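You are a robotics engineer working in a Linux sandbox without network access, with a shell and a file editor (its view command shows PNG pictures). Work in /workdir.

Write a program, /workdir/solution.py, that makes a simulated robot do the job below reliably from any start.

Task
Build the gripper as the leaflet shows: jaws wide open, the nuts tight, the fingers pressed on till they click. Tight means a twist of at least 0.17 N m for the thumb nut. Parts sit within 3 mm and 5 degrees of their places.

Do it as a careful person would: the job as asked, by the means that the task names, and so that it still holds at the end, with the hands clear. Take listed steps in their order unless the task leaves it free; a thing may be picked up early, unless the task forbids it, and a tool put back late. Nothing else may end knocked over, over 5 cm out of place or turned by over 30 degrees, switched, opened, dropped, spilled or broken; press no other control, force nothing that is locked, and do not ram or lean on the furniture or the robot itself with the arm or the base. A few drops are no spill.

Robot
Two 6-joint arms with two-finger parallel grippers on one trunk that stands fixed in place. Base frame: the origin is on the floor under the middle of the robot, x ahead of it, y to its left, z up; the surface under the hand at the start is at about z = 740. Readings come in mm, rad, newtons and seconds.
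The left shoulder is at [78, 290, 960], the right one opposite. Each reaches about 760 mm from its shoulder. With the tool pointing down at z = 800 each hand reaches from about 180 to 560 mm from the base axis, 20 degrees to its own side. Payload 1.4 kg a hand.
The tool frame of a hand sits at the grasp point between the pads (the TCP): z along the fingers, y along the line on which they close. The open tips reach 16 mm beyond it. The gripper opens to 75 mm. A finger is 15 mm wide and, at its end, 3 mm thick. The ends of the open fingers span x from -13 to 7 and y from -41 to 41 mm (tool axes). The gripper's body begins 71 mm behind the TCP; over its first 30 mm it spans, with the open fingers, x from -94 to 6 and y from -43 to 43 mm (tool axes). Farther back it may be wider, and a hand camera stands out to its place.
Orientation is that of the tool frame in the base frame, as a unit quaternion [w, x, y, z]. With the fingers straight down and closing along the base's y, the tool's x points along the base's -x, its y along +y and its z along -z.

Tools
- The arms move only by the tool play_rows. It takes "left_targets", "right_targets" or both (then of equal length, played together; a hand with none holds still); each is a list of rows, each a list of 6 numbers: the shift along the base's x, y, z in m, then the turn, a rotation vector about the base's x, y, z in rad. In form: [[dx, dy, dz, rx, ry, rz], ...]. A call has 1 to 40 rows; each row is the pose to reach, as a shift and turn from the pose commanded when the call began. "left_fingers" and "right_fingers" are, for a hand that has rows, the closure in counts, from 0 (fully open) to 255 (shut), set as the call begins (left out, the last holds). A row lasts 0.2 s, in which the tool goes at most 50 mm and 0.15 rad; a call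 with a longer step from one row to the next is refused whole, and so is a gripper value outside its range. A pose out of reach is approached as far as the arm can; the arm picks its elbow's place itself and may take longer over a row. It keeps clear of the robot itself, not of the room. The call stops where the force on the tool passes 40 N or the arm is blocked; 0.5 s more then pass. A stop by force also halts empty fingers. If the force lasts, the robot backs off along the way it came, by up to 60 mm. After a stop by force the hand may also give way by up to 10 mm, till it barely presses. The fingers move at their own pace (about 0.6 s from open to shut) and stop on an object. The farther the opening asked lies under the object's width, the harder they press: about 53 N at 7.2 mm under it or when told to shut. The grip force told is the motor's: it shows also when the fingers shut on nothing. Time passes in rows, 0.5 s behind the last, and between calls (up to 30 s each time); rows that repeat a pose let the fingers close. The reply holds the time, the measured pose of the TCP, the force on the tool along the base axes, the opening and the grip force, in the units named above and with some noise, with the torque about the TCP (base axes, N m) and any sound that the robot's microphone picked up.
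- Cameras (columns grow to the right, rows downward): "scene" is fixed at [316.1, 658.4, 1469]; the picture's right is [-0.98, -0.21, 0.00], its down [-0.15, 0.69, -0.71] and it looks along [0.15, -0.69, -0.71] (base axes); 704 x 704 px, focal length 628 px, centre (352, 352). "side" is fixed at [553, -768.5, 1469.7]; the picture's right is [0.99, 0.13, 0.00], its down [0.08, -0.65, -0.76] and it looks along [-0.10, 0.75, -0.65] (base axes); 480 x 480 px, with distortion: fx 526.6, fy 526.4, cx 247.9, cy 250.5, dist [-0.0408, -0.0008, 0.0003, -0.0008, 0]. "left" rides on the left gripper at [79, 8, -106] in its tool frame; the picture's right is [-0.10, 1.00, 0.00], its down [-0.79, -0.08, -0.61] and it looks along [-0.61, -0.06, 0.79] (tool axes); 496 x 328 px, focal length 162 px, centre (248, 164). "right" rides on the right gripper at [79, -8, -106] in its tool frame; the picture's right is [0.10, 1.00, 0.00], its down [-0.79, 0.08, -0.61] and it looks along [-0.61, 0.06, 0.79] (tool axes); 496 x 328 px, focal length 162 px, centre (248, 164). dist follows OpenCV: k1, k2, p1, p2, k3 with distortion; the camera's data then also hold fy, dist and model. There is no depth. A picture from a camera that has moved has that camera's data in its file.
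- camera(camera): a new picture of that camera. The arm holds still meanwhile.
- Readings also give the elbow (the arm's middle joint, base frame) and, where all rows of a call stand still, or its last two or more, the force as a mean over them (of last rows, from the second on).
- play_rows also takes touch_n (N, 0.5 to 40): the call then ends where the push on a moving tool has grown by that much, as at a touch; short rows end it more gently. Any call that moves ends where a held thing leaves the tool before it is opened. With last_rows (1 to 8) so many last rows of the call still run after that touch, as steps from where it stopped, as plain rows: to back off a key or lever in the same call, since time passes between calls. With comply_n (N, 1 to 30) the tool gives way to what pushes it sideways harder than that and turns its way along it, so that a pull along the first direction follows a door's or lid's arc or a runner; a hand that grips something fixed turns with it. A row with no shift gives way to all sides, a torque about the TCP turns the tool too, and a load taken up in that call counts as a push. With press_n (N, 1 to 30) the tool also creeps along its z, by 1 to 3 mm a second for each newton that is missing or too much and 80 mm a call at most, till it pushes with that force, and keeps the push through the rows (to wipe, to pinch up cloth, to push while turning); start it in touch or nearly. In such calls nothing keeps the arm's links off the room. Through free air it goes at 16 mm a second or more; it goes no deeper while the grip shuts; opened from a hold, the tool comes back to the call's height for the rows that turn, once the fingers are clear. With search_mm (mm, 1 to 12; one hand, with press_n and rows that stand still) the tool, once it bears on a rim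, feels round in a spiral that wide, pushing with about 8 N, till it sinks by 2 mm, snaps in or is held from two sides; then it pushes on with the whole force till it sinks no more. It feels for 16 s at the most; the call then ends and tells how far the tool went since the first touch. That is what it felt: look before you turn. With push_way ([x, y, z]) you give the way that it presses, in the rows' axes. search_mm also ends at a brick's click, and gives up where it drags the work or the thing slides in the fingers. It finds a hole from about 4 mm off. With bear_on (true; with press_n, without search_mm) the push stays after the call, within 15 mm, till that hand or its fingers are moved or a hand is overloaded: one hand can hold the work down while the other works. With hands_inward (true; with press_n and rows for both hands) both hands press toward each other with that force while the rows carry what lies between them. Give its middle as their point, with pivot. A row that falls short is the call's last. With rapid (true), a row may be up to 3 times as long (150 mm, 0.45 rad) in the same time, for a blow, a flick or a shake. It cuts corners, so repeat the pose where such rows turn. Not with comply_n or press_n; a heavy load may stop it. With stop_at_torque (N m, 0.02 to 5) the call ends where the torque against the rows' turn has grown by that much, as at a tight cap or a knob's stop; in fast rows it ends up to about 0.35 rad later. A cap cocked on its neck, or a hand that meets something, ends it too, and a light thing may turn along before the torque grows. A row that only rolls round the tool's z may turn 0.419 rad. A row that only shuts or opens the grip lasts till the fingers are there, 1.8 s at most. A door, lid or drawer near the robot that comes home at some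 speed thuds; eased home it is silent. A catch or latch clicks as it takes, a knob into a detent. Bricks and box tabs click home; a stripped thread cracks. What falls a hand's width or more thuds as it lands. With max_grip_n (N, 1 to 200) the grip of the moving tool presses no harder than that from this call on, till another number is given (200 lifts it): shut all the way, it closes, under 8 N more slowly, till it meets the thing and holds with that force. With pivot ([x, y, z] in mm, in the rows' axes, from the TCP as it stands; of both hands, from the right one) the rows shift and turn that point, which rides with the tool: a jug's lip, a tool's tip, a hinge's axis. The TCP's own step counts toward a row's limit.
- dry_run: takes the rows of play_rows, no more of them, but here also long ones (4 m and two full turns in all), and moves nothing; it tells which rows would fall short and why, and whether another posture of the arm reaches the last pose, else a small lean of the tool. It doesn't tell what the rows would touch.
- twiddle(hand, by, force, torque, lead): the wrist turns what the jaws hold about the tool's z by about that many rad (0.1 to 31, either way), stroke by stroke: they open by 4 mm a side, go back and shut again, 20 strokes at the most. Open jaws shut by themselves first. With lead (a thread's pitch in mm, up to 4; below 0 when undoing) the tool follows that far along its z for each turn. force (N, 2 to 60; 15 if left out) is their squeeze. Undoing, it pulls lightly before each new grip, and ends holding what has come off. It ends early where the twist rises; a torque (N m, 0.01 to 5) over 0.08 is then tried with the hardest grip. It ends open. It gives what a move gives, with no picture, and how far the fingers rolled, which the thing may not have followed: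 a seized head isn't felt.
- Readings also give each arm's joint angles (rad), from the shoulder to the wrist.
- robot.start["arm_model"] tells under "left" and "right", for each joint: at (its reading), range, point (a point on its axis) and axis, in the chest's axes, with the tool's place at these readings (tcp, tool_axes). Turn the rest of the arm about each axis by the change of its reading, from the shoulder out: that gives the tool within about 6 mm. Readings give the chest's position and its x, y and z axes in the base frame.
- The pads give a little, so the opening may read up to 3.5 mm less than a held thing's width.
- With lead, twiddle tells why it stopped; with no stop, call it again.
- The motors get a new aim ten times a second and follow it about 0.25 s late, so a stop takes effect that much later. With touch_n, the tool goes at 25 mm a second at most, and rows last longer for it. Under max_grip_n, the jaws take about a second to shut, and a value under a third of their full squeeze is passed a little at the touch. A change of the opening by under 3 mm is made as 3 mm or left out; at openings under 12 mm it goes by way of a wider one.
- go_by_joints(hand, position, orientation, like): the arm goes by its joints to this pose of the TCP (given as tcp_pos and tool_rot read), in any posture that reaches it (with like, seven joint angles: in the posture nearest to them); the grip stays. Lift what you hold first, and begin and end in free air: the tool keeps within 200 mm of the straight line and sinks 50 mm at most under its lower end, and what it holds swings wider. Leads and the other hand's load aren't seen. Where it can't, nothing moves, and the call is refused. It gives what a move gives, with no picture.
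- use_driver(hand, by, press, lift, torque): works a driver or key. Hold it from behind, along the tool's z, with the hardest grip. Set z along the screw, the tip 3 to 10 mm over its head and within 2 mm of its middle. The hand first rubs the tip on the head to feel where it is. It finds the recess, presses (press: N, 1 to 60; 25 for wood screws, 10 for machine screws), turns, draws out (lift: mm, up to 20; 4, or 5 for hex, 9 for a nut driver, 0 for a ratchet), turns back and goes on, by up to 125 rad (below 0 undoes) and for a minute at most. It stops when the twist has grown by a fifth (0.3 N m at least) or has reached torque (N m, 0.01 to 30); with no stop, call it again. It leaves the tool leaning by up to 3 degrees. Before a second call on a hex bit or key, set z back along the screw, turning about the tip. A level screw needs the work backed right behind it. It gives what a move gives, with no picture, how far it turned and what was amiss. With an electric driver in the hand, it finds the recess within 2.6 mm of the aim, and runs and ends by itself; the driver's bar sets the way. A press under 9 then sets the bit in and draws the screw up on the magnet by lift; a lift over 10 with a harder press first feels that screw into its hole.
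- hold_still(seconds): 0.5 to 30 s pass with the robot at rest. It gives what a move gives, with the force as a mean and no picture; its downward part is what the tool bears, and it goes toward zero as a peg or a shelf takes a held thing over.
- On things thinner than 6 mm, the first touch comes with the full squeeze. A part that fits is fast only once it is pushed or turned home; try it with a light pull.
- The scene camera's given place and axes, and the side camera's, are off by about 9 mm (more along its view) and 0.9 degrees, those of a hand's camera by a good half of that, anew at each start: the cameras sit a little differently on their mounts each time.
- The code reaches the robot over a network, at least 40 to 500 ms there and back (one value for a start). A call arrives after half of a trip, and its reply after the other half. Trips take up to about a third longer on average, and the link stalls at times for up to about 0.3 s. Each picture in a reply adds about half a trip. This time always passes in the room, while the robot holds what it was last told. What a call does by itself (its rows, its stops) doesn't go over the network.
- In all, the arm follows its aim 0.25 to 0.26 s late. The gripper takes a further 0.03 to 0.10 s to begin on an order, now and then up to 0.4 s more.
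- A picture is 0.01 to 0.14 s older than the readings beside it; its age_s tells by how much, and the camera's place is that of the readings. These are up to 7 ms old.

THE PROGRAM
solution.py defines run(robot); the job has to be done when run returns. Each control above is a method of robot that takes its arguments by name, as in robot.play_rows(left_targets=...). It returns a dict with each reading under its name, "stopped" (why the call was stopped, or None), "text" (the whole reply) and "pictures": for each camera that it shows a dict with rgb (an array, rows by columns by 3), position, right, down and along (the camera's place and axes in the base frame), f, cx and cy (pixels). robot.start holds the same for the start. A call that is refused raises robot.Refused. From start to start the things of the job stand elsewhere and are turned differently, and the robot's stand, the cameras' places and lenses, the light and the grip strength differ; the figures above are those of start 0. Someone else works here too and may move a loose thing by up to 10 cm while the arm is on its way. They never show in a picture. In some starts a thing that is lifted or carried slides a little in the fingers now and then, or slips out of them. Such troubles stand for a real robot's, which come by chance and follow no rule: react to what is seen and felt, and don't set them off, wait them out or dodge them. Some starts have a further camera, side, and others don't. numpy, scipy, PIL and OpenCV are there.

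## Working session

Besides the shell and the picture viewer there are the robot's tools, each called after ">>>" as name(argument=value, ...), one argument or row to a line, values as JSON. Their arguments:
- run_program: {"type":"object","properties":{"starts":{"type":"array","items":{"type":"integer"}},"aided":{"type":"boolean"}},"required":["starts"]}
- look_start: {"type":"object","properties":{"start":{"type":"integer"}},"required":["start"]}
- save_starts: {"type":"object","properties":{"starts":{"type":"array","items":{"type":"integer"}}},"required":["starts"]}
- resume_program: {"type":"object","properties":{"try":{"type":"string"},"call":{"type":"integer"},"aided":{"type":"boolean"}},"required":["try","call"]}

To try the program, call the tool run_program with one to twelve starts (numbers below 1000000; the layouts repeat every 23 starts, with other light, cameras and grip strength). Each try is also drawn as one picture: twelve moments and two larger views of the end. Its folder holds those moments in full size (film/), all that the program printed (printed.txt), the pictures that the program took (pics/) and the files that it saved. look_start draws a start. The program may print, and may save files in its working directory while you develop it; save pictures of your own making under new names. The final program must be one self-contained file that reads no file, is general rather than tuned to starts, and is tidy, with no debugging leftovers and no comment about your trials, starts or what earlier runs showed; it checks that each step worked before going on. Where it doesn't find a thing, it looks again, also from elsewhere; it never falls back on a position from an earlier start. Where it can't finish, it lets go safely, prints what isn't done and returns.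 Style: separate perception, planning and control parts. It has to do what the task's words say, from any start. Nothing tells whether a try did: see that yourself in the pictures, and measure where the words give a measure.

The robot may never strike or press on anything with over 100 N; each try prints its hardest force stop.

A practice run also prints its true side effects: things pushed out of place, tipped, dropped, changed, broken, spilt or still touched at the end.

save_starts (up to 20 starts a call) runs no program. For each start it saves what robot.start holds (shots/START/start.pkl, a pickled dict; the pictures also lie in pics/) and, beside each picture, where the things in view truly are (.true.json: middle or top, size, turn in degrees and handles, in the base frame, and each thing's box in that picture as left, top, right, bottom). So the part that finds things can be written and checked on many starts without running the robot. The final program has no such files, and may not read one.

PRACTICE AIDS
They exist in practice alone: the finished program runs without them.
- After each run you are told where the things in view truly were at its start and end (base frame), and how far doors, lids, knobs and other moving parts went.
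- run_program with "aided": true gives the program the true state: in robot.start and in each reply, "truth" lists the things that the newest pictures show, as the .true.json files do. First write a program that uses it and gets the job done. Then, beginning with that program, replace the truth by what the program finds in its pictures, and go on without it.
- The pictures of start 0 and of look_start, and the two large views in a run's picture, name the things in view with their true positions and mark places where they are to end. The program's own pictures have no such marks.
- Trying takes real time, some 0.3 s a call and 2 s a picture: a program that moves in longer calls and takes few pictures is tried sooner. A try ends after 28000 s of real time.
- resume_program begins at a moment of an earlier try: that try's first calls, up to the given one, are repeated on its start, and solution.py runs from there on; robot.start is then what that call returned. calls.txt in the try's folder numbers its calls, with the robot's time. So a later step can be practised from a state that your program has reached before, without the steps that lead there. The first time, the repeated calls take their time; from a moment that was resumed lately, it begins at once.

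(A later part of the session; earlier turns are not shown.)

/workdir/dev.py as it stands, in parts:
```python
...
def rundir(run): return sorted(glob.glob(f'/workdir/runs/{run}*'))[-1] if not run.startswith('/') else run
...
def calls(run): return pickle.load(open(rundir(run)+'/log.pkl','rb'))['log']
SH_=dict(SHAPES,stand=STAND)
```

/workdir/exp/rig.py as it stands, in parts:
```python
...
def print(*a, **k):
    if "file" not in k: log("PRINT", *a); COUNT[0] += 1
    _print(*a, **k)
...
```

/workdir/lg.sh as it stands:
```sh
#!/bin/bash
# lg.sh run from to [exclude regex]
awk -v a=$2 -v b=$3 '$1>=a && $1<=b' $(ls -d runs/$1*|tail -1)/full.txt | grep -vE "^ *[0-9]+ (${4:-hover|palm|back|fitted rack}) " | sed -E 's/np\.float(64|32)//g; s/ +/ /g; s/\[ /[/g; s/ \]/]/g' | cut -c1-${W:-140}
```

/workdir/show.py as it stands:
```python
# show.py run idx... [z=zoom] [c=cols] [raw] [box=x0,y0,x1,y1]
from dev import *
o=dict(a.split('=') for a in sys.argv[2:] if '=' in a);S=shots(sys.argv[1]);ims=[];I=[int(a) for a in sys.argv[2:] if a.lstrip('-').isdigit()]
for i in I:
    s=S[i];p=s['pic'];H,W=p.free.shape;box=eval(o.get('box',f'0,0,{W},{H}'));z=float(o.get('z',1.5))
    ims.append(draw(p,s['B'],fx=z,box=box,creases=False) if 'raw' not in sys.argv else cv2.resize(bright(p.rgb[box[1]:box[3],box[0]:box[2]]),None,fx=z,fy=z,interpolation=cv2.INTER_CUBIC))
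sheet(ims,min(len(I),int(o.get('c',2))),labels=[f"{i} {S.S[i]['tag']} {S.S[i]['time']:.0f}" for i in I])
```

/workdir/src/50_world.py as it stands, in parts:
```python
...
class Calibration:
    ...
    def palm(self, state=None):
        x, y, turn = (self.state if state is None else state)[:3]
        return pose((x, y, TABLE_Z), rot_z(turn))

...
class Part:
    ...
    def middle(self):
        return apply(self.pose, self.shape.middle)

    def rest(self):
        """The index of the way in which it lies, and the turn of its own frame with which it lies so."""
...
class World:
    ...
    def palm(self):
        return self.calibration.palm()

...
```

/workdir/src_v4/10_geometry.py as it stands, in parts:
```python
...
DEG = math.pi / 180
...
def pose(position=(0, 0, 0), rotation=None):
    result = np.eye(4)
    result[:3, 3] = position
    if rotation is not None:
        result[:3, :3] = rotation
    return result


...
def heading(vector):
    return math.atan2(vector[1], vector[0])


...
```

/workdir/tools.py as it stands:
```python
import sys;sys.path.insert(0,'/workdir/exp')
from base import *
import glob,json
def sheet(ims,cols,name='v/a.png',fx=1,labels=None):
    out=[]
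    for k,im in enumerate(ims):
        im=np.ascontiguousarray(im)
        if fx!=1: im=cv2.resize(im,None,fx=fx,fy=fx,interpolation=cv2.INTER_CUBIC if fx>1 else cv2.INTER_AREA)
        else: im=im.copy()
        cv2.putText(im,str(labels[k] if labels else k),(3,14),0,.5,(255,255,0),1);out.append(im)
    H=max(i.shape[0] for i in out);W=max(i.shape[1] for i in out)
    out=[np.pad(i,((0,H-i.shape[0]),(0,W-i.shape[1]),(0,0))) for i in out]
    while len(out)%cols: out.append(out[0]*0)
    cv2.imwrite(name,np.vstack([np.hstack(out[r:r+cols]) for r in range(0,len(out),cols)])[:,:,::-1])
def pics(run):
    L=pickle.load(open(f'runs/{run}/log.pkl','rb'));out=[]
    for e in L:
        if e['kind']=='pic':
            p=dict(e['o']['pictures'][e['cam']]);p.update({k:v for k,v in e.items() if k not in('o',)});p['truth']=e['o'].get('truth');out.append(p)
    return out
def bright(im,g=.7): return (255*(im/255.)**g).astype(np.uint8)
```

```bash
cd /workdir && cat dev.py; ./lg.sh 021_start60 605 712 'hover|palm|back|pic|fitted' | head -40
```

```text
import glob,pickle,json,sys
def source(upto='99',skip=()):
    return ''.join(open(f).read() for f in sorted(glob.glob('/workdir/src/[0-9]*.py')) if f.split('/')[-1][:2]<=upto and f.split('/')[-1][:2] not in skip)
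for _f in sorted(glob.glob('/workdir/src/[0-9]*.py')): exec(compile(open(_f).read(),_f,'exec'))
np.set_printoptions(precision=2,suppress=True,linewidth=200)
def log(*a): print(*a)
import tools
from tools import sheet,bright,pics
def given(p): return pose(p['position'],np.array([p['right'],p['down'],p['along']]).T)
def draw(pic,bodies,others=(),fx=4,box=None,pad=12,creases=True,gamma=.7):
    o=Outline(pic,bodies,others,creases)
    if box is None:
        px=np.concatenate([pic.project(apply(f,s.corners)) for s,f in bodies])
        H,W=pic.free.shape
        x0,y0=np.clip(px.min(0)-pad,0,[W-20,H-20]).astype(int);x1,y1=np.clip(px.max(0)+pad,[x0+20,y0+20],[W,H]).astype(int)
    else: x0,y0,x1,y1=box
    if fx>50: fx=fx/max(x1-x0,y1-y0)
    im=cv2.resize(bright(pic.rgb[y0:y1,x0:x1],gamma),None,fx=fx,fy=fx,interpolation=cv2.INTER_CUBIC)
    for p,c in zip(o.pixels,o.contour):
        u=((p-[x0,y0]+.5)*fx-.5)*16
        cv2.circle(im,(int(u[0]),int(u[1])),18,(255,255,255) if c else (0,0,255),-1,cv2.LINE_AA,4)
    return im
def keep(*a,**k): pass
def checkpoint(*a): pass
def rundir(run): return sorted(glob.glob(f'/workdir/runs/{run}*'))[-1] if not run.startswith('/') else run
class Shots:
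    def __init__(s,run): s.S=pickle.load(open(rundir(run)+'/log.pkl','rb'))['shots']
    def __len__(s): return len(s.S)
    def __getitem__(s,i):
        d=dict(s.S[i]);d['rgb']=cv2.imdecode(d['png'],1);p=Picture(d,d['camera'])
        if d['hand']: p.hand=hand_bodies(*d['hand'])
        d['pic']=p;d['B']=[(SH_[k],f) for k,f in d['bodies']];return d
shots=Shots
def calls(run): return pickle.load(open(rundir(run)+'/log.pkl','rb'))['log']
SH_=dict(SHAPES,stand=STAND)
 610 -- checkpoint 268 ['keeper'] cpu 64
 610 == keeper right 5.65 tilt [15, 15] 31 [584.9 -192.8 749.] [298.9 -0.5 764.7]
 627 part keeper 0.96 205 0.65 [13.3 -1.5 -1.6 0.1 -0.1 -0.5]
 627 REPLAN
 627 -- checkpoint 270 ['keeper'] cpu 75
 627 == drag keeper right [598.3 -194.3 752.] [-35.3 -6.9 0.]
 657 missed nut [897.5 -8.7 747.] 0.15 105 0.0
 657 part keeper 0.87 180 0.6 [-3.7 -2.2 -1.4 -0.1 0. -0.3]
 668 hook [-0.5 -0.1 -5.7 0.1 -0.2 -0.] [-0.1 -0.1 0.]
 671 dragged [-2.4 -0.4 -8.7 0. 0.9 -0.] [5. 1.2 -0.4]
 675 missed nut [897.5 -8.7 747.] 0.12 103 0.0
 675 found keeper 1 [655.8 -193.4 752.] 0
 675 part keeper 0.96 171 0.69 [-5.4 2.2 -13.8 -0.4 0. -0.6]
 675 -- checkpoint 278 ['keeper'] cpu 100
 675 == keeper right 3.31 tilt [0, 0] 31 [559.1 -200.1 740.] [298.9 -0.5 764.7]
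 684 missed keeper [655.8 -193.4 752.] 0.59 88 1.0
 684 part keeper 0.92 148 0.89 [0.1 1.7 -3.5 -0. 0. 0.3]
 688 landed [-0. -0.4 -1.6] [0.34 -0.15 -0.] [-1.2 -1.1 5.7]
 689 closed 29.7 31
 699 load 0.83 113 0.57 [1.1 -0.3 -0.3 -0. 0.1 -0.1]
 702 peck [0.2 0.2 6.3 0.2 0.3 -0.2] [0.5 0.3 1.3] [-0.62 0.12 0.]
 704 lowered 6 [-1.4 -0.4 -0.4 -0.4 0.4 -0.2] [0. 0.7 10.]
 710 -- checkpoint 292 ['keeper'] cpu 102
 710 == nut right 1.28 tilt [20, 20] 24 [555.8 -40.9 740.] [395. -175. 740.]
```

```bash
cd /workdir && cat >> dev.py <<'EOF'
class _Robot:
    class Refused(Exception): pass
class _Loader(pickle.Unpickler):
    def persistent_load(s,p): return _Robot if p[0]=='robot' else SH_[p[1]] if p[0]=='shape' else globals()[p[1]]
def state(run,n): return _Loader(open(f'{rundir(run)}/states/{n}.pkl','rb')).load()
def listing(w):
    print('palm',w.palm[:3,3],round(heading(w.palm[:,0])/DEG),'stand',None if w.stand is None else (w.stand[:3,3],round(heading(w.stand[:,0])/DEG)))
    for p in w.loose: print(' ',p.kind,p.middle(),p.rest()[0],round(heading(p.pose[:,0])/DEG),'missed'*p.missed,'perched'*p.perched)
EOF
python3 - <<EOF
from dev import *
b=state('021_start60',292); listing(b.world)
EOF
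python3 show.py 021_start60 $(grep -A3 "^ 668 hook" runs/021_start60/full.txt >/dev/null; grep "^ 675 pic\|^ 657 pic" runs/021_start60/full.txt | awk '{print $3}') z=2 c=2
```

```text
palm [345.167  -0.515 740.   ] 90 stand (array([ 626.208, -194.429,  740.   ]), 94)Traceback (most recent call last):
  File "<stdin>", line 2, in <module>
  File "/workdir/dev.py", line 43, in listing
    for p in w.loose: print(' ',p.kind,p.middle(),p.rest()[0],round(heading(p.pose[:,0])/DEG),'missed'*p.missed,'perched'*p.perched)
                                                                                              ~~~~~~~~^~~~~~~~~
TypeError: can't multiply sequence by non-int of type 'numpy.bool'
```

View /workdir/v/a.png

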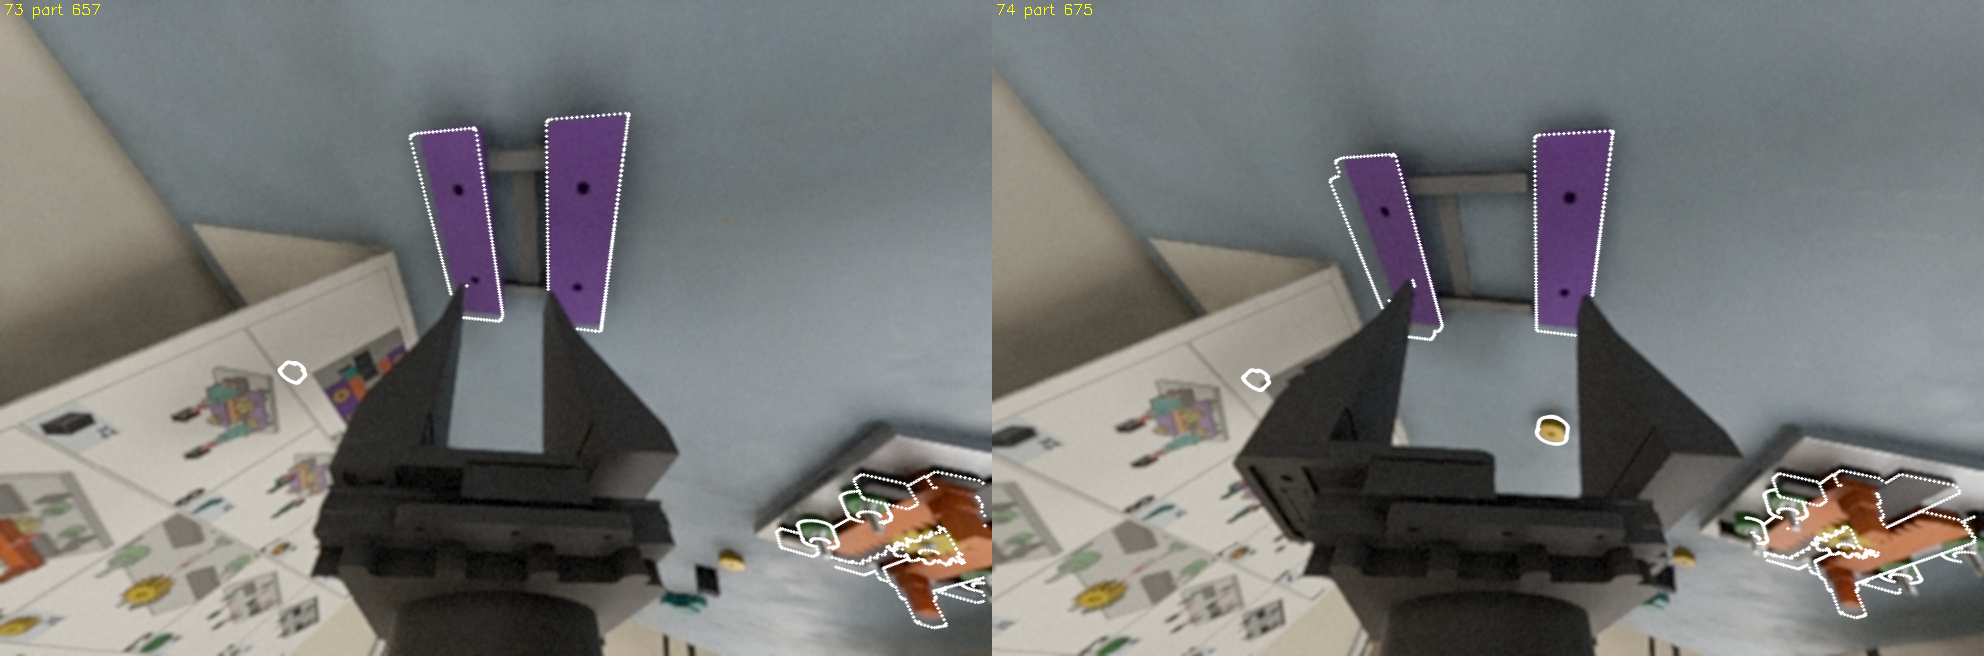

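```bash
cd /workdir && sed -i "s/'missed'\*p.missed,'perched'\*p.perched/'missed'*int(p.missed),'perched'*int(p.perched)/" dev.py; python3 - <<EOF
from dev import *
for n in (270,278,292):
    b=state('021_start60',n); 
    w=b.world; print(n,'stand',w.stand[:3,3],heading(w.stand[:,0])/DEG)
    for p in w.loose:
        if p.kind=='keeper': print(' ',p.kind,p.middle(),p.rest()[0],round(heading(p.pose[:,0])/DEG),p.missed)
EOF
cat src/45_detect.py
```

```text
270 stand [ 628.888 -192.774  740.   ] 92.88255470108697
  keeper [ 598.254 -194.316  752.   ] 1 93 False
  keeper [ 659.523 -191.231  752.   ] 1 93 False
278 stand [ 626.208 -194.429  740.   ] 93.82822802503634
  keeper [ 559.072 -200.126  743.   ] 0 92 False
  keeper [ 663.296 -184.288  752.   ] 1 93 False
  keeper [ 655.834 -193.379  752.   ] 1 93 False
292 stand [ 626.208 -194.429  740.   ] 93.82822802503634
  keeper [ 654.519 -190.707  752.   ] 1 95 False
  keeper [ 655.834 -193.379  752.   ] 1 93 True
# ======================================================================================
# Perception, part 2: finding things in a picture without knowing where they are.
# ======================================================================================

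WORK_AREA = ((165, 900), (-720, 720))
COARSEST = 2.4  # mm per pixel
# The colour by which each kind of part is spotted, and the other materials that can pass for a colour.
COLOURS = {kind: "yellow" if kind == "nut" else SHAPES[kind].material for kind in COUNTS}
LOOK_ALIKES = {"yellow": ("brass",), "orange": ("brass",), "dark": ("gripper", "steel")}


def paint(picture, bodies, corner=(0, 0), size=None):
    """An image of the bodies' materials (0 elsewhere), drawn from the lowest solid to the highest."""
    image = np.zeros(picture.free.shape if size is None else size[::-1], np.uint8)
    solids = [(apply(frame, corners), material) for shape, frame in bodies for corners, material in shape.solids
              if apply(inverse(picture.camera) @ frame, corners)[:, 2].max() > 0]
    for corners, material in sorted(solids, key=lambda solid: solid[0][:, 2].max()):
        pixels = np.clip(picture.project(corners) - corner, -2000, 2000)
        cv2.fillConvexPoly(image, cv2.convexHull(np.rint(16 * pixels).astype(np.int32)), int(material), cv2.LINE_8, 4)
    return image


def crop(image, corner, size):
    return cv2.warpAffine(image, np.float32([[1, 0, -corner[0]], [0, 1, -corner[1]]]), tuple(int(n) for n in size), flags=cv2.INTER_NEAREST)


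def slide(picture, open_area, bodies, frame, reach):
    """Slide the bodies over the table, by at most `reach` pixels, to where their colours are. Gives score and pose."""
    placed = [(shape, frame @ offset) for shape, offset in bodies]
    pixels = np.concatenate([picture.project(apply(at, shape.corners)) for shape, at in placed])
    corner = np.floor(pixels.min(0)).astype(int)
    size = np.ceil(pixels.max(0)).astype(int) - corner + 1
    if size.max() > 600:
        return -np.inf, frame
    labels = paint(picture, placed, corner, tuple(size))
    window, score = (corner - reach, size + 2 * reach), 0
    for material in np.unique(labels[labels > MATERIAL["steel"]]):
        if material == MATERIAL["plate"]:
            votes = -0.5 * crop(picture.likeness("dark"), *window)
        else:
            votes = 2 * crop(picture.likeness(MATERIALS[material]), *window) - 1
        score = score + cv2.matchTemplate(votes * crop(open_area, *window), np.float32(labels == material), cv2.TM_CCORR)
    _, best, _, place = cv2.minMaxLoc(score)
    middle = apply(placed[0][1], placed[0][0].middle)
    moved = picture.on_plane(picture.project(middle) + place - reach, middle[2])
    return best, shifted(frame, moved - middle)


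def blobs(picture, material, open_area, smallest, largest):
    """Patches of a material on the table, with an area between two bounds in square mm: (place, pixels, radius)."""
    mask = np.uint8(picture.likeness(material) * open_area > 0.5)
    count, labels, stats, centres = cv2.connectedComponentsWithStats(mask)
    found = []
    for index in 1 + np.flatnonzero(stats[1:, cv2.CC_STAT_AREA] >= 12):
        place = picture.on_plane(centres[index], TABLE_Z + 10)
        depth = apply(inverse(picture.camera), place)[2]
        area = stats[index, cv2.CC_STAT_AREA] * (depth / picture.f) ** 2
        if smallest < area < largest and depth < COARSEST * picture.f and all(low < value < high for value, (low, high) in zip(place, WORK_AREA)):
            found.append((place, stats[index, cv2.CC_STAT_AREA], int(stats[index, 2:4].max() / 2)))
    return sorted(found, key=lambda blob: -blob[1])


def on_table(frame, shift, height, tilt, turn):
    """Covariance, in the frame's own axes, of a thing that lies on the table."""
    axes = np.kron(np.eye(2), frame[:3, :3].T)
    return axes @ spread((shift, shift, height), (tilt, tilt, turn)) @ axes.T


def stands_on_table(picture, bodies):
    """Whether the table, and not the leaflet with its drawings of the same parts, is seen around the bodies."""
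    mask = np.uint8(paint(picture, bodies) > 0)
    ring = (grown(mask, 5) > grown(mask, 2)) & (picture.free > 0)
    return ring.any() and np.mean(picture.likeness("table")[ring]) > 0.45


def headings(period):
    return np.arange(0, period - 0.01, (15 if period > 1 else 7.5) * DEG) if period else [0]


def match_lying(picture, open_area, known, kinds, blob, habit):
    """The kind and the fit of the part that explains a blob best; `habit` favours the rests in which the kit is laid out."""
    (place, pixels, radius), guesses, fits = blob, [], []
    for kind in kinds:
        for index, (lying, period) in enumerate(RESTS[kind]):
            slid = [slide(picture, open_area, [(SHAPES[kind], np.eye(4))], pose((*place[:2], 0), rot_z(turn)) @ lying, radius)
                    for turn in headings(period)]
            guesses += [(score, kind, index, frame) for score, frame in sorted(slid, key=lambda guess: -guess[0])[:2]]
    guesses.sort(key=lambda guess: -guess[0])
    for score, kind, index, frame in guesses[:6]:
        if score > max(0.2 * pixels, 0.6 * guesses[0][0]):
            doubt = on_table(frame, 6, 2.5, 0.7, 8 if RESTS[kind][index][1] else 0.01)
            fit = fit_pose(picture, [(SHAPES[kind], np.eye(4))], frame, doubt, known, reaches=(4, 3, 2))
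            fits.append((fit.agreement + 0.3 * score / guesses[0][0] + habit[kind] * (index in USUAL_RESTS.get(kind, (0,))), kind, fit))
    return max(fits, key=lambda entry: entry[0])[1:] if fits else (None, None)


def find_parts(picture, known, kinds, habit):
    """The parts that the picture shows on the table besides the `known` bodies: a list of (kind, fit)."""
    found = []
    open_area = np.float32(grown(paint(picture, known + picture.hand), 2) == 0)
    for colour in dict.fromkeys(COLOURS[kind] for kind in kinds):
        tried = []
        while patches := [blob for blob in blobs(picture, colour, open_area, 130, 2600 if colour == "dark" else 9000)
                          if all(norm(blob[0] - place) > 4 for place in tried)]:
            tried.append(patches[0][0])
            kind, fit = match_lying(picture, open_area, known, [kind for kind in kinds if COLOURS[kind] == colour], patches[0], habit)
            if fit and fit.good(0.75 if colour == "dark" else 0.55):
                body = [(SHAPES[kind], fit.pose)]
                if look_at(picture, *body[0], ())[0] > 0.7 and stands_on_table(picture, body):
                    found.append((kind, fit))
                    open_area *= grown(paint(picture, body), 2) == 0
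    return found


def settle_way_up(picture, fit, others):
    """A nut's outline is much the same either way up, but seen from the side its dark bore is not at the same place."""
    def brightness(fit):
        upright = fit.pose[2, 2] > 0
        bore = [(*(radius * turn[:2, 0]), shape.high[2] * upright) for radius in (1, 2.2) for turn in turns(8)]
        return lookup(picture.rgb, picture.project(apply(fit.pose, bore))[None]).mean() * (1.2 if upright else 1)

    shape, turned, sight = SHAPES["nut"], fit.pose @ flipped("nut"), (fit.pose - picture.camera)[:3, 3]
    if abs(sight @ turned[:3, 2]) > 0.96 * norm(sight):
        return fit
    other = fit_pose(picture, [(shape, np.eye(4))], turned, on_table(turned, 3, 2, 0.5, 0.01), others, search=6, reaches=(4, 3, 2), tries=2)
    return min(fit, other, key=brightness) if other.good() else fit


def perches(kind, terrain, eye, place):
    """Poses, level or leaning, in which a part could be borne by what lies on the line of sight to a place."""
    shape, leans = SHAPES[kind], [np.eye(3)] + [rot_exp(0.45 * turn[:3, 0]) for turn in turns(6)]
    heights = TABLE_Z + np.arange(100, -1, -2.0)
    frames = np.array([pose(eye + (place - eye) * (z - eye[2]) / (place[2] - eye[2])) for z in heights])
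    for (lying, period), lean in itertools.product(RESTS[kind], leans):
        for turn in headings(period):
            frames[:, :3, :3] = lean @ rot_z(turn) @ lying[:3, :3]
            free = terrain.clearance(frames, shape.edges[::3, :3] - shape.middle, 0) > -3
            for frame in frames[:-1][free[:-1] & ~free[1:]][-2:]:
                yield frame @ pose(-shape.middle)


def find_perched(picture, known, kind, barred):
    """Search for a part that lies on or against the `known` bodies, away from the `barred` places."""
    shape, colour, terrain, fits = SHAPES[kind], COLOURS[kind], Terrain(known), []
    alike = np.isin(paint(picture, known), [MATERIAL[name] for name in (colour, *LOOK_ALIKES.get(colour, ()))])
    open_area = np.float32(grown(np.uint8(alike) + paint(picture, picture.hand), 2) == 0)
    for place, pixels, radius in blobs(picture, colour, open_area, 100, 14000)[:4]:
        guesses = [slide(picture, open_area, [(shape, np.eye(4))], frame, radius) for frame in perches(kind, terrain, picture.camera[:3, 3], place)]
        for score, frame in sorted(guesses, key=lambda guess: -guess[0])[:10]:
            if score > 0.2 * pixels:
                fit = fit_pose(picture, [(shape, np.eye(4))], frame, on_table(frame, 5, 5, 12, 8), known, reaches=(5, 4, 3, 2, 2))
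                share, likeness = look_at(picture, shape, fit.pose, known)
                afloat = abs(terrain.clearance(fit.pose[None], shape.edges[:, :3], 0)[0])
                if fit.good(0.7, 20) and share > 0.5 and likeness > 0.45 and all(gap(fit.pose, at) > 20 for at in barred):
                    fits.append((fit.agreement + 0.3 * score / pixels + 0.2 * fit.detail - afloat / 60, fit))
    return max(fits, key=lambda entry: entry[0])[1] if fits else None


def find_palm(picture, assembly, others=(), near=None):
    """Search for the palm with the parts that are on it, near a pose or anywhere."""
    open_area = np.float32(grown(paint(picture, picture.hand), 2) == 0)
    if near is None:
        places = [place for place, _, _ in blobs(picture, "dark", open_area, 500, 3500)]
        seeds = [pose((*place[:2], TABLE_Z), rot_z(turn * DEG)) @ pose((-52, 0, 0)) for place in places for turn in range(0, 360, 12)]
        reach, doubt = 15, (3, 1)
    else:
        seeds = [raised(near, height) @ pose(rotation=rot_z(turn * DEG)) for turn in range(-42, 43, 6) for height in (-10, 10)]
        reach, doubt = 130, (12, 3.5)
    guesses = []
    for seed in seeds:
        pixels = int(min(100, reach * picture.f / norm(seed[:3, 3] - picture.camera[:3, 3])))
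        guesses.append(slide(picture, open_area, assembly, seed, pixels))
    guesses.sort(key=lambda guess: -guess[0])
    fits = [fit_pose(picture, assembly, frame, on_table(frame, 10, *doubt, 6), others, search=8, reaches=(8, 6, 4, 3, 2)) for _, frame in guesses[:6]]
    return max(fits, key=lambda fit: fit.agreement * (fit.samples > 60), default=Fit(np.eye(4), None))
```

```bash
cd /workdir && for s in 46 47 51 52 58 59 67; do grep -B6 "PRINT.*did not get where" runs/021_start$s/full.txt | grep "==\|hover\|STOP" | sed -E 's/np\.float(64|32)//g; s/ +/ /g; s/\[ /[/g; s/ \]/]/g' | cut -c1-130 | sed "s/^/$s:/"; done
```

```text
46: 507 == keeper right 2.25 tilt [10, 10] 31 [584.8 -197.2 749.] [353.5 11.3 764.7]
46: 514 hover [2.5 -0.2 15.3 0. -1.3 -0.1]
47: 453 == keeper right 6.2 tilt [20, 20] 31 [572.5 -237.5 749.] [354.2 -44.2 764.7]
47: 458 hover [10.3 1. 0.1 0.4 -2.2 -0.2]
51:1194 == nut right 3.34 tilt [30, 30] 24 [600.4 -13.3 740.] [395. 170. 740.]
51:1202 hover [2.5 0.4 12. 0.3 -1. -0.]
51:1557 == finger left 21.34 tilt [25, 25] 42 [596.5 218.8 750.] [389.7 -145. 750.]
51:1573 hover [-3.6 1.2 -10.4 -0. 0.8 0.2]
52:1983 == pad right 7.9 tilt [45, 45] 20 [660.7 3.9 740.] [440. -295. 740.]
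52:1997 hover [-6.7 -0.4 -14.3 -0.8 1.2 0.1]
58:1954 == pad left 2.41 tilt [25, 25] 24 [630.1 303.2 740.] [440. 305. 740.]
58:1967 hover [3.7 0.8 15.5 -0.1 -1.4 0.3]
59: 422 == pinion right 4.05 tilt [35, 35] 34 [616.2 -7.9 740.] [440. 125. 740.]
59: 436 hover [-4.2 -1.9 -16.1 -0.6 1.1 -0.]
59: 440 == pinion right 4.29 tilt [35, 35] 34 [616.2 -7.9 740.] [440. 125. 740.]
59: 446 hover [-6. -5.4 -16.7 -0.9 1.5 -0.2]
67:1737 == drag finger left [681.1 57.4 750.] [-61.5 24. 0.]
67:1753 hover [1.1 0.9 5.1 -0.1 -0.4 -0.2]
67:1763 hover [3.1 -2.3 9.3 -0.4 -0.7 -0.2]
67:1767 == drag finger left [698. 52.5 750.] [-61.5 23.9 0.]
67:1774 hover [-0.13 0.46 0.99 0.13 0.24 -0.07]
67:1784 hover [4.3 -1.4 11.5 -0.2 -1.1 -0.]
67:1788 == drag finger left [698.5 52.1 750.] [-61.5 23.9 0.]
67:1794 hover [4.4 -1.2 10.9 -0.4 -1.1 0.]
67:1798 == drag finger left [698.5 52.1 750.] [-61.5 23.9 0.]
67:1806 hover [1.7 -1. 6.6 -0.1 -0.4 0.]
67:1811 hover [4.3 -0.7 12.3 -0.2 -1.5 -0.1]
67:1815 == drag finger left [696.6 52.7 750.] [-61.5 23.9 0.]
67:1821 hover [4.2 -0.6 10.7 -0.4 -1.2 0.3]
67:1825 == drag finger left [696.6 52.7 750.] [-61.5 23.9 0.]
67:1832 hover [3.8 -0.5 10.2 -0.4 -1.2 -0.1]
67:1837 == drag finger left [696.6 52.7 750.] [-61.5 23.9 0.]
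67:1844 hover [4.8 -0.8 11.1 -0.5 -1.3 -0.2]
67:2035 == pad left 5.72 tilt [0, 0] 24 [543.2 70.3 740.] [345.9 -55.5 810.2]
67:2043 hover [9. -3.4 23.5 -1.1 -3.4 0.]
```

```bash
cd /workdir && ./lg.sh 021_start54 1005 1160 'hover|palm|back|pic|fitted|load|--' | head -48; echo ...;  grep "==\|PRINT\|REPLAN\|perched" runs/021_start54/full.txt | awk '$1>1100' | sed -E 's/np\.float(64|32)//g; s/ +/ /g; s/\[ /[/g; s/ \]/]/g' | cut -c1-120
```

```text
1008 twists [0.2 0.22 0.34] [-1.5 1.6 -0.4] [-2.4 -1.5 13.3]
1015 == nut right 0.0 tilt [0, 0] 24 [422.8 -22.3 740.] [378.4 -26.6 770.7]
1021 part nut 0.83 90 1.0 [6.8 3.7 -0.5 -0.1 0. -0.]
1026 landed [0.91 0.23 0.33] [-1.1 -0.2 -0.] [1.2 0.1 6.9]
1028 closed 22.3 24
1030 STOP 381 play_rows stopped in row 4 (right hand): the held thing left the tool; the commanded pose is now the measured one
1030 TROUBLE 
1030 PRINT Trouble with the nut: the nut slipped out
1039 found nut 0 [406.7 12.6 747.] 0
1039 inventory {'wheel': 0, 'pinion': 0, 'rack': 0, 'keeper': 0, 'nut': 3, 'finger': 2, 'pad': 2} 0
1039 == nut right 0.04 tilt [0, 0] 24 [406.7 12.6 740.] [378.4 -26.6 770.7]
1045 part nut 0.73 50 0.47 [-1.3 3. -0.1 -0. -0. 0.]
1049 landed [0.97 -0.08 0.38] [-1.1 -0. -0.] [0.2 -1.1 7.]
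1051 closed 22.5 24
1064 peck [-0.4 0.4 9.9 -0.2 0.4 -0.1] [-0.5 1.4 6.1] [-1. 0. 0.]
1064 seen [-0.8 0. 10.6 -1.1 0.9 -0.]
1068 peck [0.5 -0.9 9.8 -0.5 0.8 0.1] [-0.1 0.4 7.8] [-1.1 0. 0.]
1068 seen [-0. -1.4 10.4 -0.6 0.9 -0.]
1072 peck [-0.8 1.1 9.3 -0.2 0.6 -0.2] [-0.2 0.5 7.8] [-1.1 0.1 0.]
1072 seen [-1. 0.4 9.9 -0.2 0.6 -0.1]
1076 peck [0.9 0.7 9.6 -0.2 0.6 -0.1] [-0.8 0.6 6.5] [-1.1 0.2 0.]
1076 seen [0.6 0.8 10. -0.7 0.9 -0.]
1080 peck [-1.3 -0.6 9.3 -0.1 0.6 -0.3] [-1.9 -1.7 5.4] [-1.2 0.1 0.]
1080 seen [-1.5 -1.2 10. 0.1 0.5 -0.4]
1084 peck [0.9 -1.4 9.5 0.1 0.5 -0.1] [-1.3 -0.1 5.9] [-1.2 -0.1 0.]
1084 seen [0.7 -1.6 9.7 0.1 0.5 -0.2]
1088 peck [-0.8 1.2 9.3 -0. 0.4 -0.2] [-0.9 0.7 5.5] [-0.97 0.06 0.]
1088 seen [-1.2 1. 9.6 -0.1 0.5 -0.2]
1092 peck [1. 1.6 9.3 -0.1 0.5 0.] [-0.7 -0.4 4.8] [-1.2 0.1 0.]
1092 seen [1.6 1.6 9.6 -0.3 0.6 0.2]
1096 peck [-1.3 -0.7 9.1 0.2 0.4 -0.2] [-1.1 0.1 5.5] [-1.3 0.3 0.]
1096 seen [-1.5 -0.6 9.6 0.2 0.4 -0.3]
1100 peck [-0.1 -0.5 9.3 0.2 0.4 -0.3] [-0.9 -0.3 5.7] [-1.1 0. 0.]
1100 seen [-0.3 -0.8 9.4 0.3 0.3 -0.3]
1100 TROUBLE 
1100 PRINT Trouble with the nut: the nut did not enter
1115 put [-0.9 -0.5 -2.8 -0.1 0.2 0.] [-0.1 0. 4.2]
1120 == nut right 0.23 tilt [0, 0] 24 [560.1 -343.1 740.] [378.3 -27. 770.7]
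1133 part nut 0.98 90 0.95 [0.2 -7.7 -0.9 -0. -0. 0.]
1138 landed [0.6 -0.4 -1.5] [0.37 0.55 -0.] [0.7 -1.9 6.1]
1139 closed 22.5 24
1153 peck [-0. -1.2 6.8 -0.1 0.3 -0.2] [-0.7 -0.5 5.] [-0.28 -0.37 0.]
1153 seen [-0.2 -1.4 7.2 -0.3 -0.1 -0.2]
...
1120 == nut right 0.23 tilt [0, 0] 24 [560.1 -343.1 740.] [378.3 -27. 770.7]
1379 == nut right 4.04 tilt [35, 35] 24 [675.3 -186.8 740.] [395. 170. 740.]
1419 == nut left 0.0 tilt [0, 0] 24 [396.7 172.8 740.] [378.6 27.2 770.7]
1676 == drag nut right [437.3 -287.4 746.9] [-36. -1.2 0.]
1715 == drag nut right [416.2 -296.9 746.9] [-36. -0.3 0.]
1749 == drag nut right [393. -297.1 746.9] [-36. -0.3 0.]
1782 == drag nut right [368.4 -297.1 746.9] [-36. -0.3 0.]
1816 == drag nut right [353.5 -297.4 746.9] [-36. -0.3 0.]
1850 == drag nut right [329.4 -297.3 746.9] [-36. -0.4 0.]
1879 REPLAN
1879 == nut right 0.0 tilt [0, 0] 24 [328. -297.4 740.] [286. 28. 770.7]
1944 PRINT Trouble with the nut: a pose was out of reach
1964 == nut right 0.0 tilt [0, 0] 24 [439.3 -295.4 740.] [286.2 28.7 770.7]
2015 PRINT Trouble with the nut: a pose was out of reach
2035 == nut right 0.0 tilt [0, 0] 24 [439.9 -295.4 740.] [286.3 28.9 770.7]
2107 PRINT Trouble with the nut: the jaws did not shut on the nut
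2122 PRINT Trouble with the nut: the jaws did not shut on the nut
2132 perched nut 0.73 89 0.55 [-0.3 0.82 0.49]
2132 == nut left 2.12 tilt [7, 35] 24 [283.8 22.5 776.5] [399.5 -180.3 752.]
2148 PRINT Trouble with the nut: the jaws did not shut on the nut as they should
2153 == nut right 4.3 tilt [9, 10] 24 [285. 22.3 775.] [388.2 -176.2 752.]
2190 == nut right 22.21 tilt [0, 0] 24 [389.1 -176.3 752.] [392.6 -168.5 752.]
2224 == nut right 9.0 tilt [40, 50] 24 [390.8 -169. 752.] [395. 170. 740.]
2231 REPLAN
2231 == nut right 0.0 tilt [0, 0] 24 [392.6 -178.7 740.] [287.3 28.8 770.7]
2293 PRINT Trouble with the nut: the nut did not enter
2313 == drag nut right [439.8 -295.2 746.9] [-36. -0.5 0.]
2344 == drag nut right [417.7 -295.8 746.9] [-36. -0.4 0.]
2376 == drag nut right [394.1 -295.8 746.9] [-36. -0.5 0.]
2410 == drag nut right [356.2 -296.5 746.9] [-36. -0.4 0.]
2441 == drag nut right [343.4 -296.7 746.9] [-36. -0.4 0.]
2474 == drag nut right [312.4 -297.3 746.9] [-36. -0.4 0.]
2508 == drag nut left [279.7 -297.3 746.9] [-12.4 33.8 0.]
2550 == drag nut left [265.6 -241.1 746.9] [-12.8 33.7 0.]
2581 == drag nut left [247.4 -189.2 746.9] [-0.6 36. 0.]
2609 REPLAN
2622 == nut right 1.14 tilt [0, 0] 24 [240.8 -172.1 740.] [287.1 28.9 770.7]
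2671 PRINT Trouble with the nut: a pose was out of reach
2690 == nut right 0.0 tilt [0, 0] 24 [439.3 -295.5 740.] [287.2 28.8 770.7]
2742 PRINT Trouble with the nut: a pose was out of reach
```

```bash
cd /workdir && ./lg.sh 021_start54 1879 1946 'hover|palm|back|pic|fitted|load|--' | head -30; python3 - <<EOF
import dev,numpy as np
np.set_printoptions(precision=2,suppress=True,linewidth=200)
c=dev.calls('021_start54')
for k in c:
    o=k['o']
    if 'out of reach' in o.get('text',''):
        print(k['n'],o['time_s'],o['right_tcp_pos'],o['right_joint angles'],len(k['kw']['right_targets']),[l for l in o['text'].splitlines() if 'reach' in l])
EOF
```

```text
1879 missed nut [298.6 -297.4 746.9] 0.49 91 0.88
1879 found nut 0 [328. -297.4 747.] 1
1879 REPLAN
1879 == nut right 0.0 tilt [0, 0] 24 [328. -297.4 740.] [286. 28. 770.7]
1884 part nut 0.93 89 0.51 [-1.1 -0. -2.9 -0. 0.1 -0.]
1888 landed [-1.6 0.2 1.1] [1. 0.2 -0.] [-0.3 0.3 8.9]
1889 closed 22.3 24
1902 peck [0.5 0.3 9.2 -0.4 0.3 -0.1] [-0.3 0.1 4.6] [-0.59 0.32 0.]
1902 seen [0.5 0.2 9.4 -0.7 0.4 -0.]
1906 peck [1.3 -0.4 9.2 -0.2 0.3 -0.1] [-1.2 -0.3 6.1] [-0.48 0.55 0.]
1906 seen [1.2 -0.9 9.3 -0.3 0.4 -0.2]
1910 peck [-0.9 1. 8.9 -0.1 0.1 0.3] [0. -0.6 4.8] [-0.57 0.7 0.]
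1910 seen [-0.8 1.2 9.1 -0.1 0.2 0.3]
1914 peck [0.9 1. 9.1 -0.2 0.2 -0.1] [-1.1 -0.6 3.3] [-0.46 0.81 0.]
1914 seen [1. 1. 9. -0.2 0.1 -0.1]
1918 peck [-0.3 -0.2 9. -0.1 0.2 0.2] [-0.1 -0.3 6.2] [-0.5 1.2 0.]
1918 seen [-0.1 -0.1 8.8 -0.2 0.5 0.2]
1922 peck [1.9 -1.2 9.1 0.1 0.2 0.2] [-0.8 -0.1 5.3] [-0.3 1.2 0.]
1922 seen [1.8 -1.2 8.7 0. 0.3 0.1]
1926 peck [-1.4 0.8 8.8 -0. 0. 0.2] [-1.4 -0.2 4.5] [-0.2 1.1 0.]
1926 seen [-1.2 1.2 8.6 0. -0.2 0.4]
1930 peck [0.6 1.4 8.9 -0. 0. 0.3] [0.2 -0.7 4.8] [-0.35 0.91 0.]
1930 seen [0.4 1.5 8.5 -0.2 0.3 0.3]
1934 peck [0.2 -2. 2.4 0.1 -0.2 0.] [0.7 -0.6 0.8] [0.3 1. 0.]
1941 slid? 0.7 63 [-1.2 0.1 2.1 0. -0.6 -0.]
1941 first turn [-3.8 1.3 -0.5 0.6 0.5 165.3] [1.5 2.3 3.9] [0.03 -0.03 0.04]
1944 TROUBLE 
1944 PRINT Trouble with the nut: a pose was out of reach
664 1944.3 [281.8, 30.7, 808.6] [0.883, 0.593, 0.0, 1.756, 0.824, 1.578, 2.035] 34 ['right hand out of reach, approached as far as the arm can: row 7 (row 7: joint 6 at its end (1 is at the shoulder); short by 2.0 mm and 0.122 rad)']
694 2015.3 [284.9, 30.5, 808.7] [0.881, 0.592, 0.0, 1.758, 0.815, 1.585, 2.04] 34 ['right hand out of reach, approached as far as the arm can: row 7 (row 7: joint 6 at its end (1 is at the shoulder); short by 2.0 mm and 0.122 rad)']
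907 2670.9 [282.8, 32.5, 808.3] [0.881, 0.595, 0.0, 1.756, 0.817, 1.567, 2.04] 34 ['right hand out of reach, approached as far as the arm can: row 7 (row 7: joint 6 at its end (1 is at the shoulder); short by 2.0 mm and 0.122 rad)']
937 2742.4 [281.3, 29.4, 807.6] [0.895, 0.602, 0.0, 1.74, 0.846, 1.604, 2.04] 34 ['right hand out of reach, approached as far as the arm can: row 7 (row 7: joint 6 at its end (1 is at the shoulder); short by 2.0 mm and 0.14 rad)']
```

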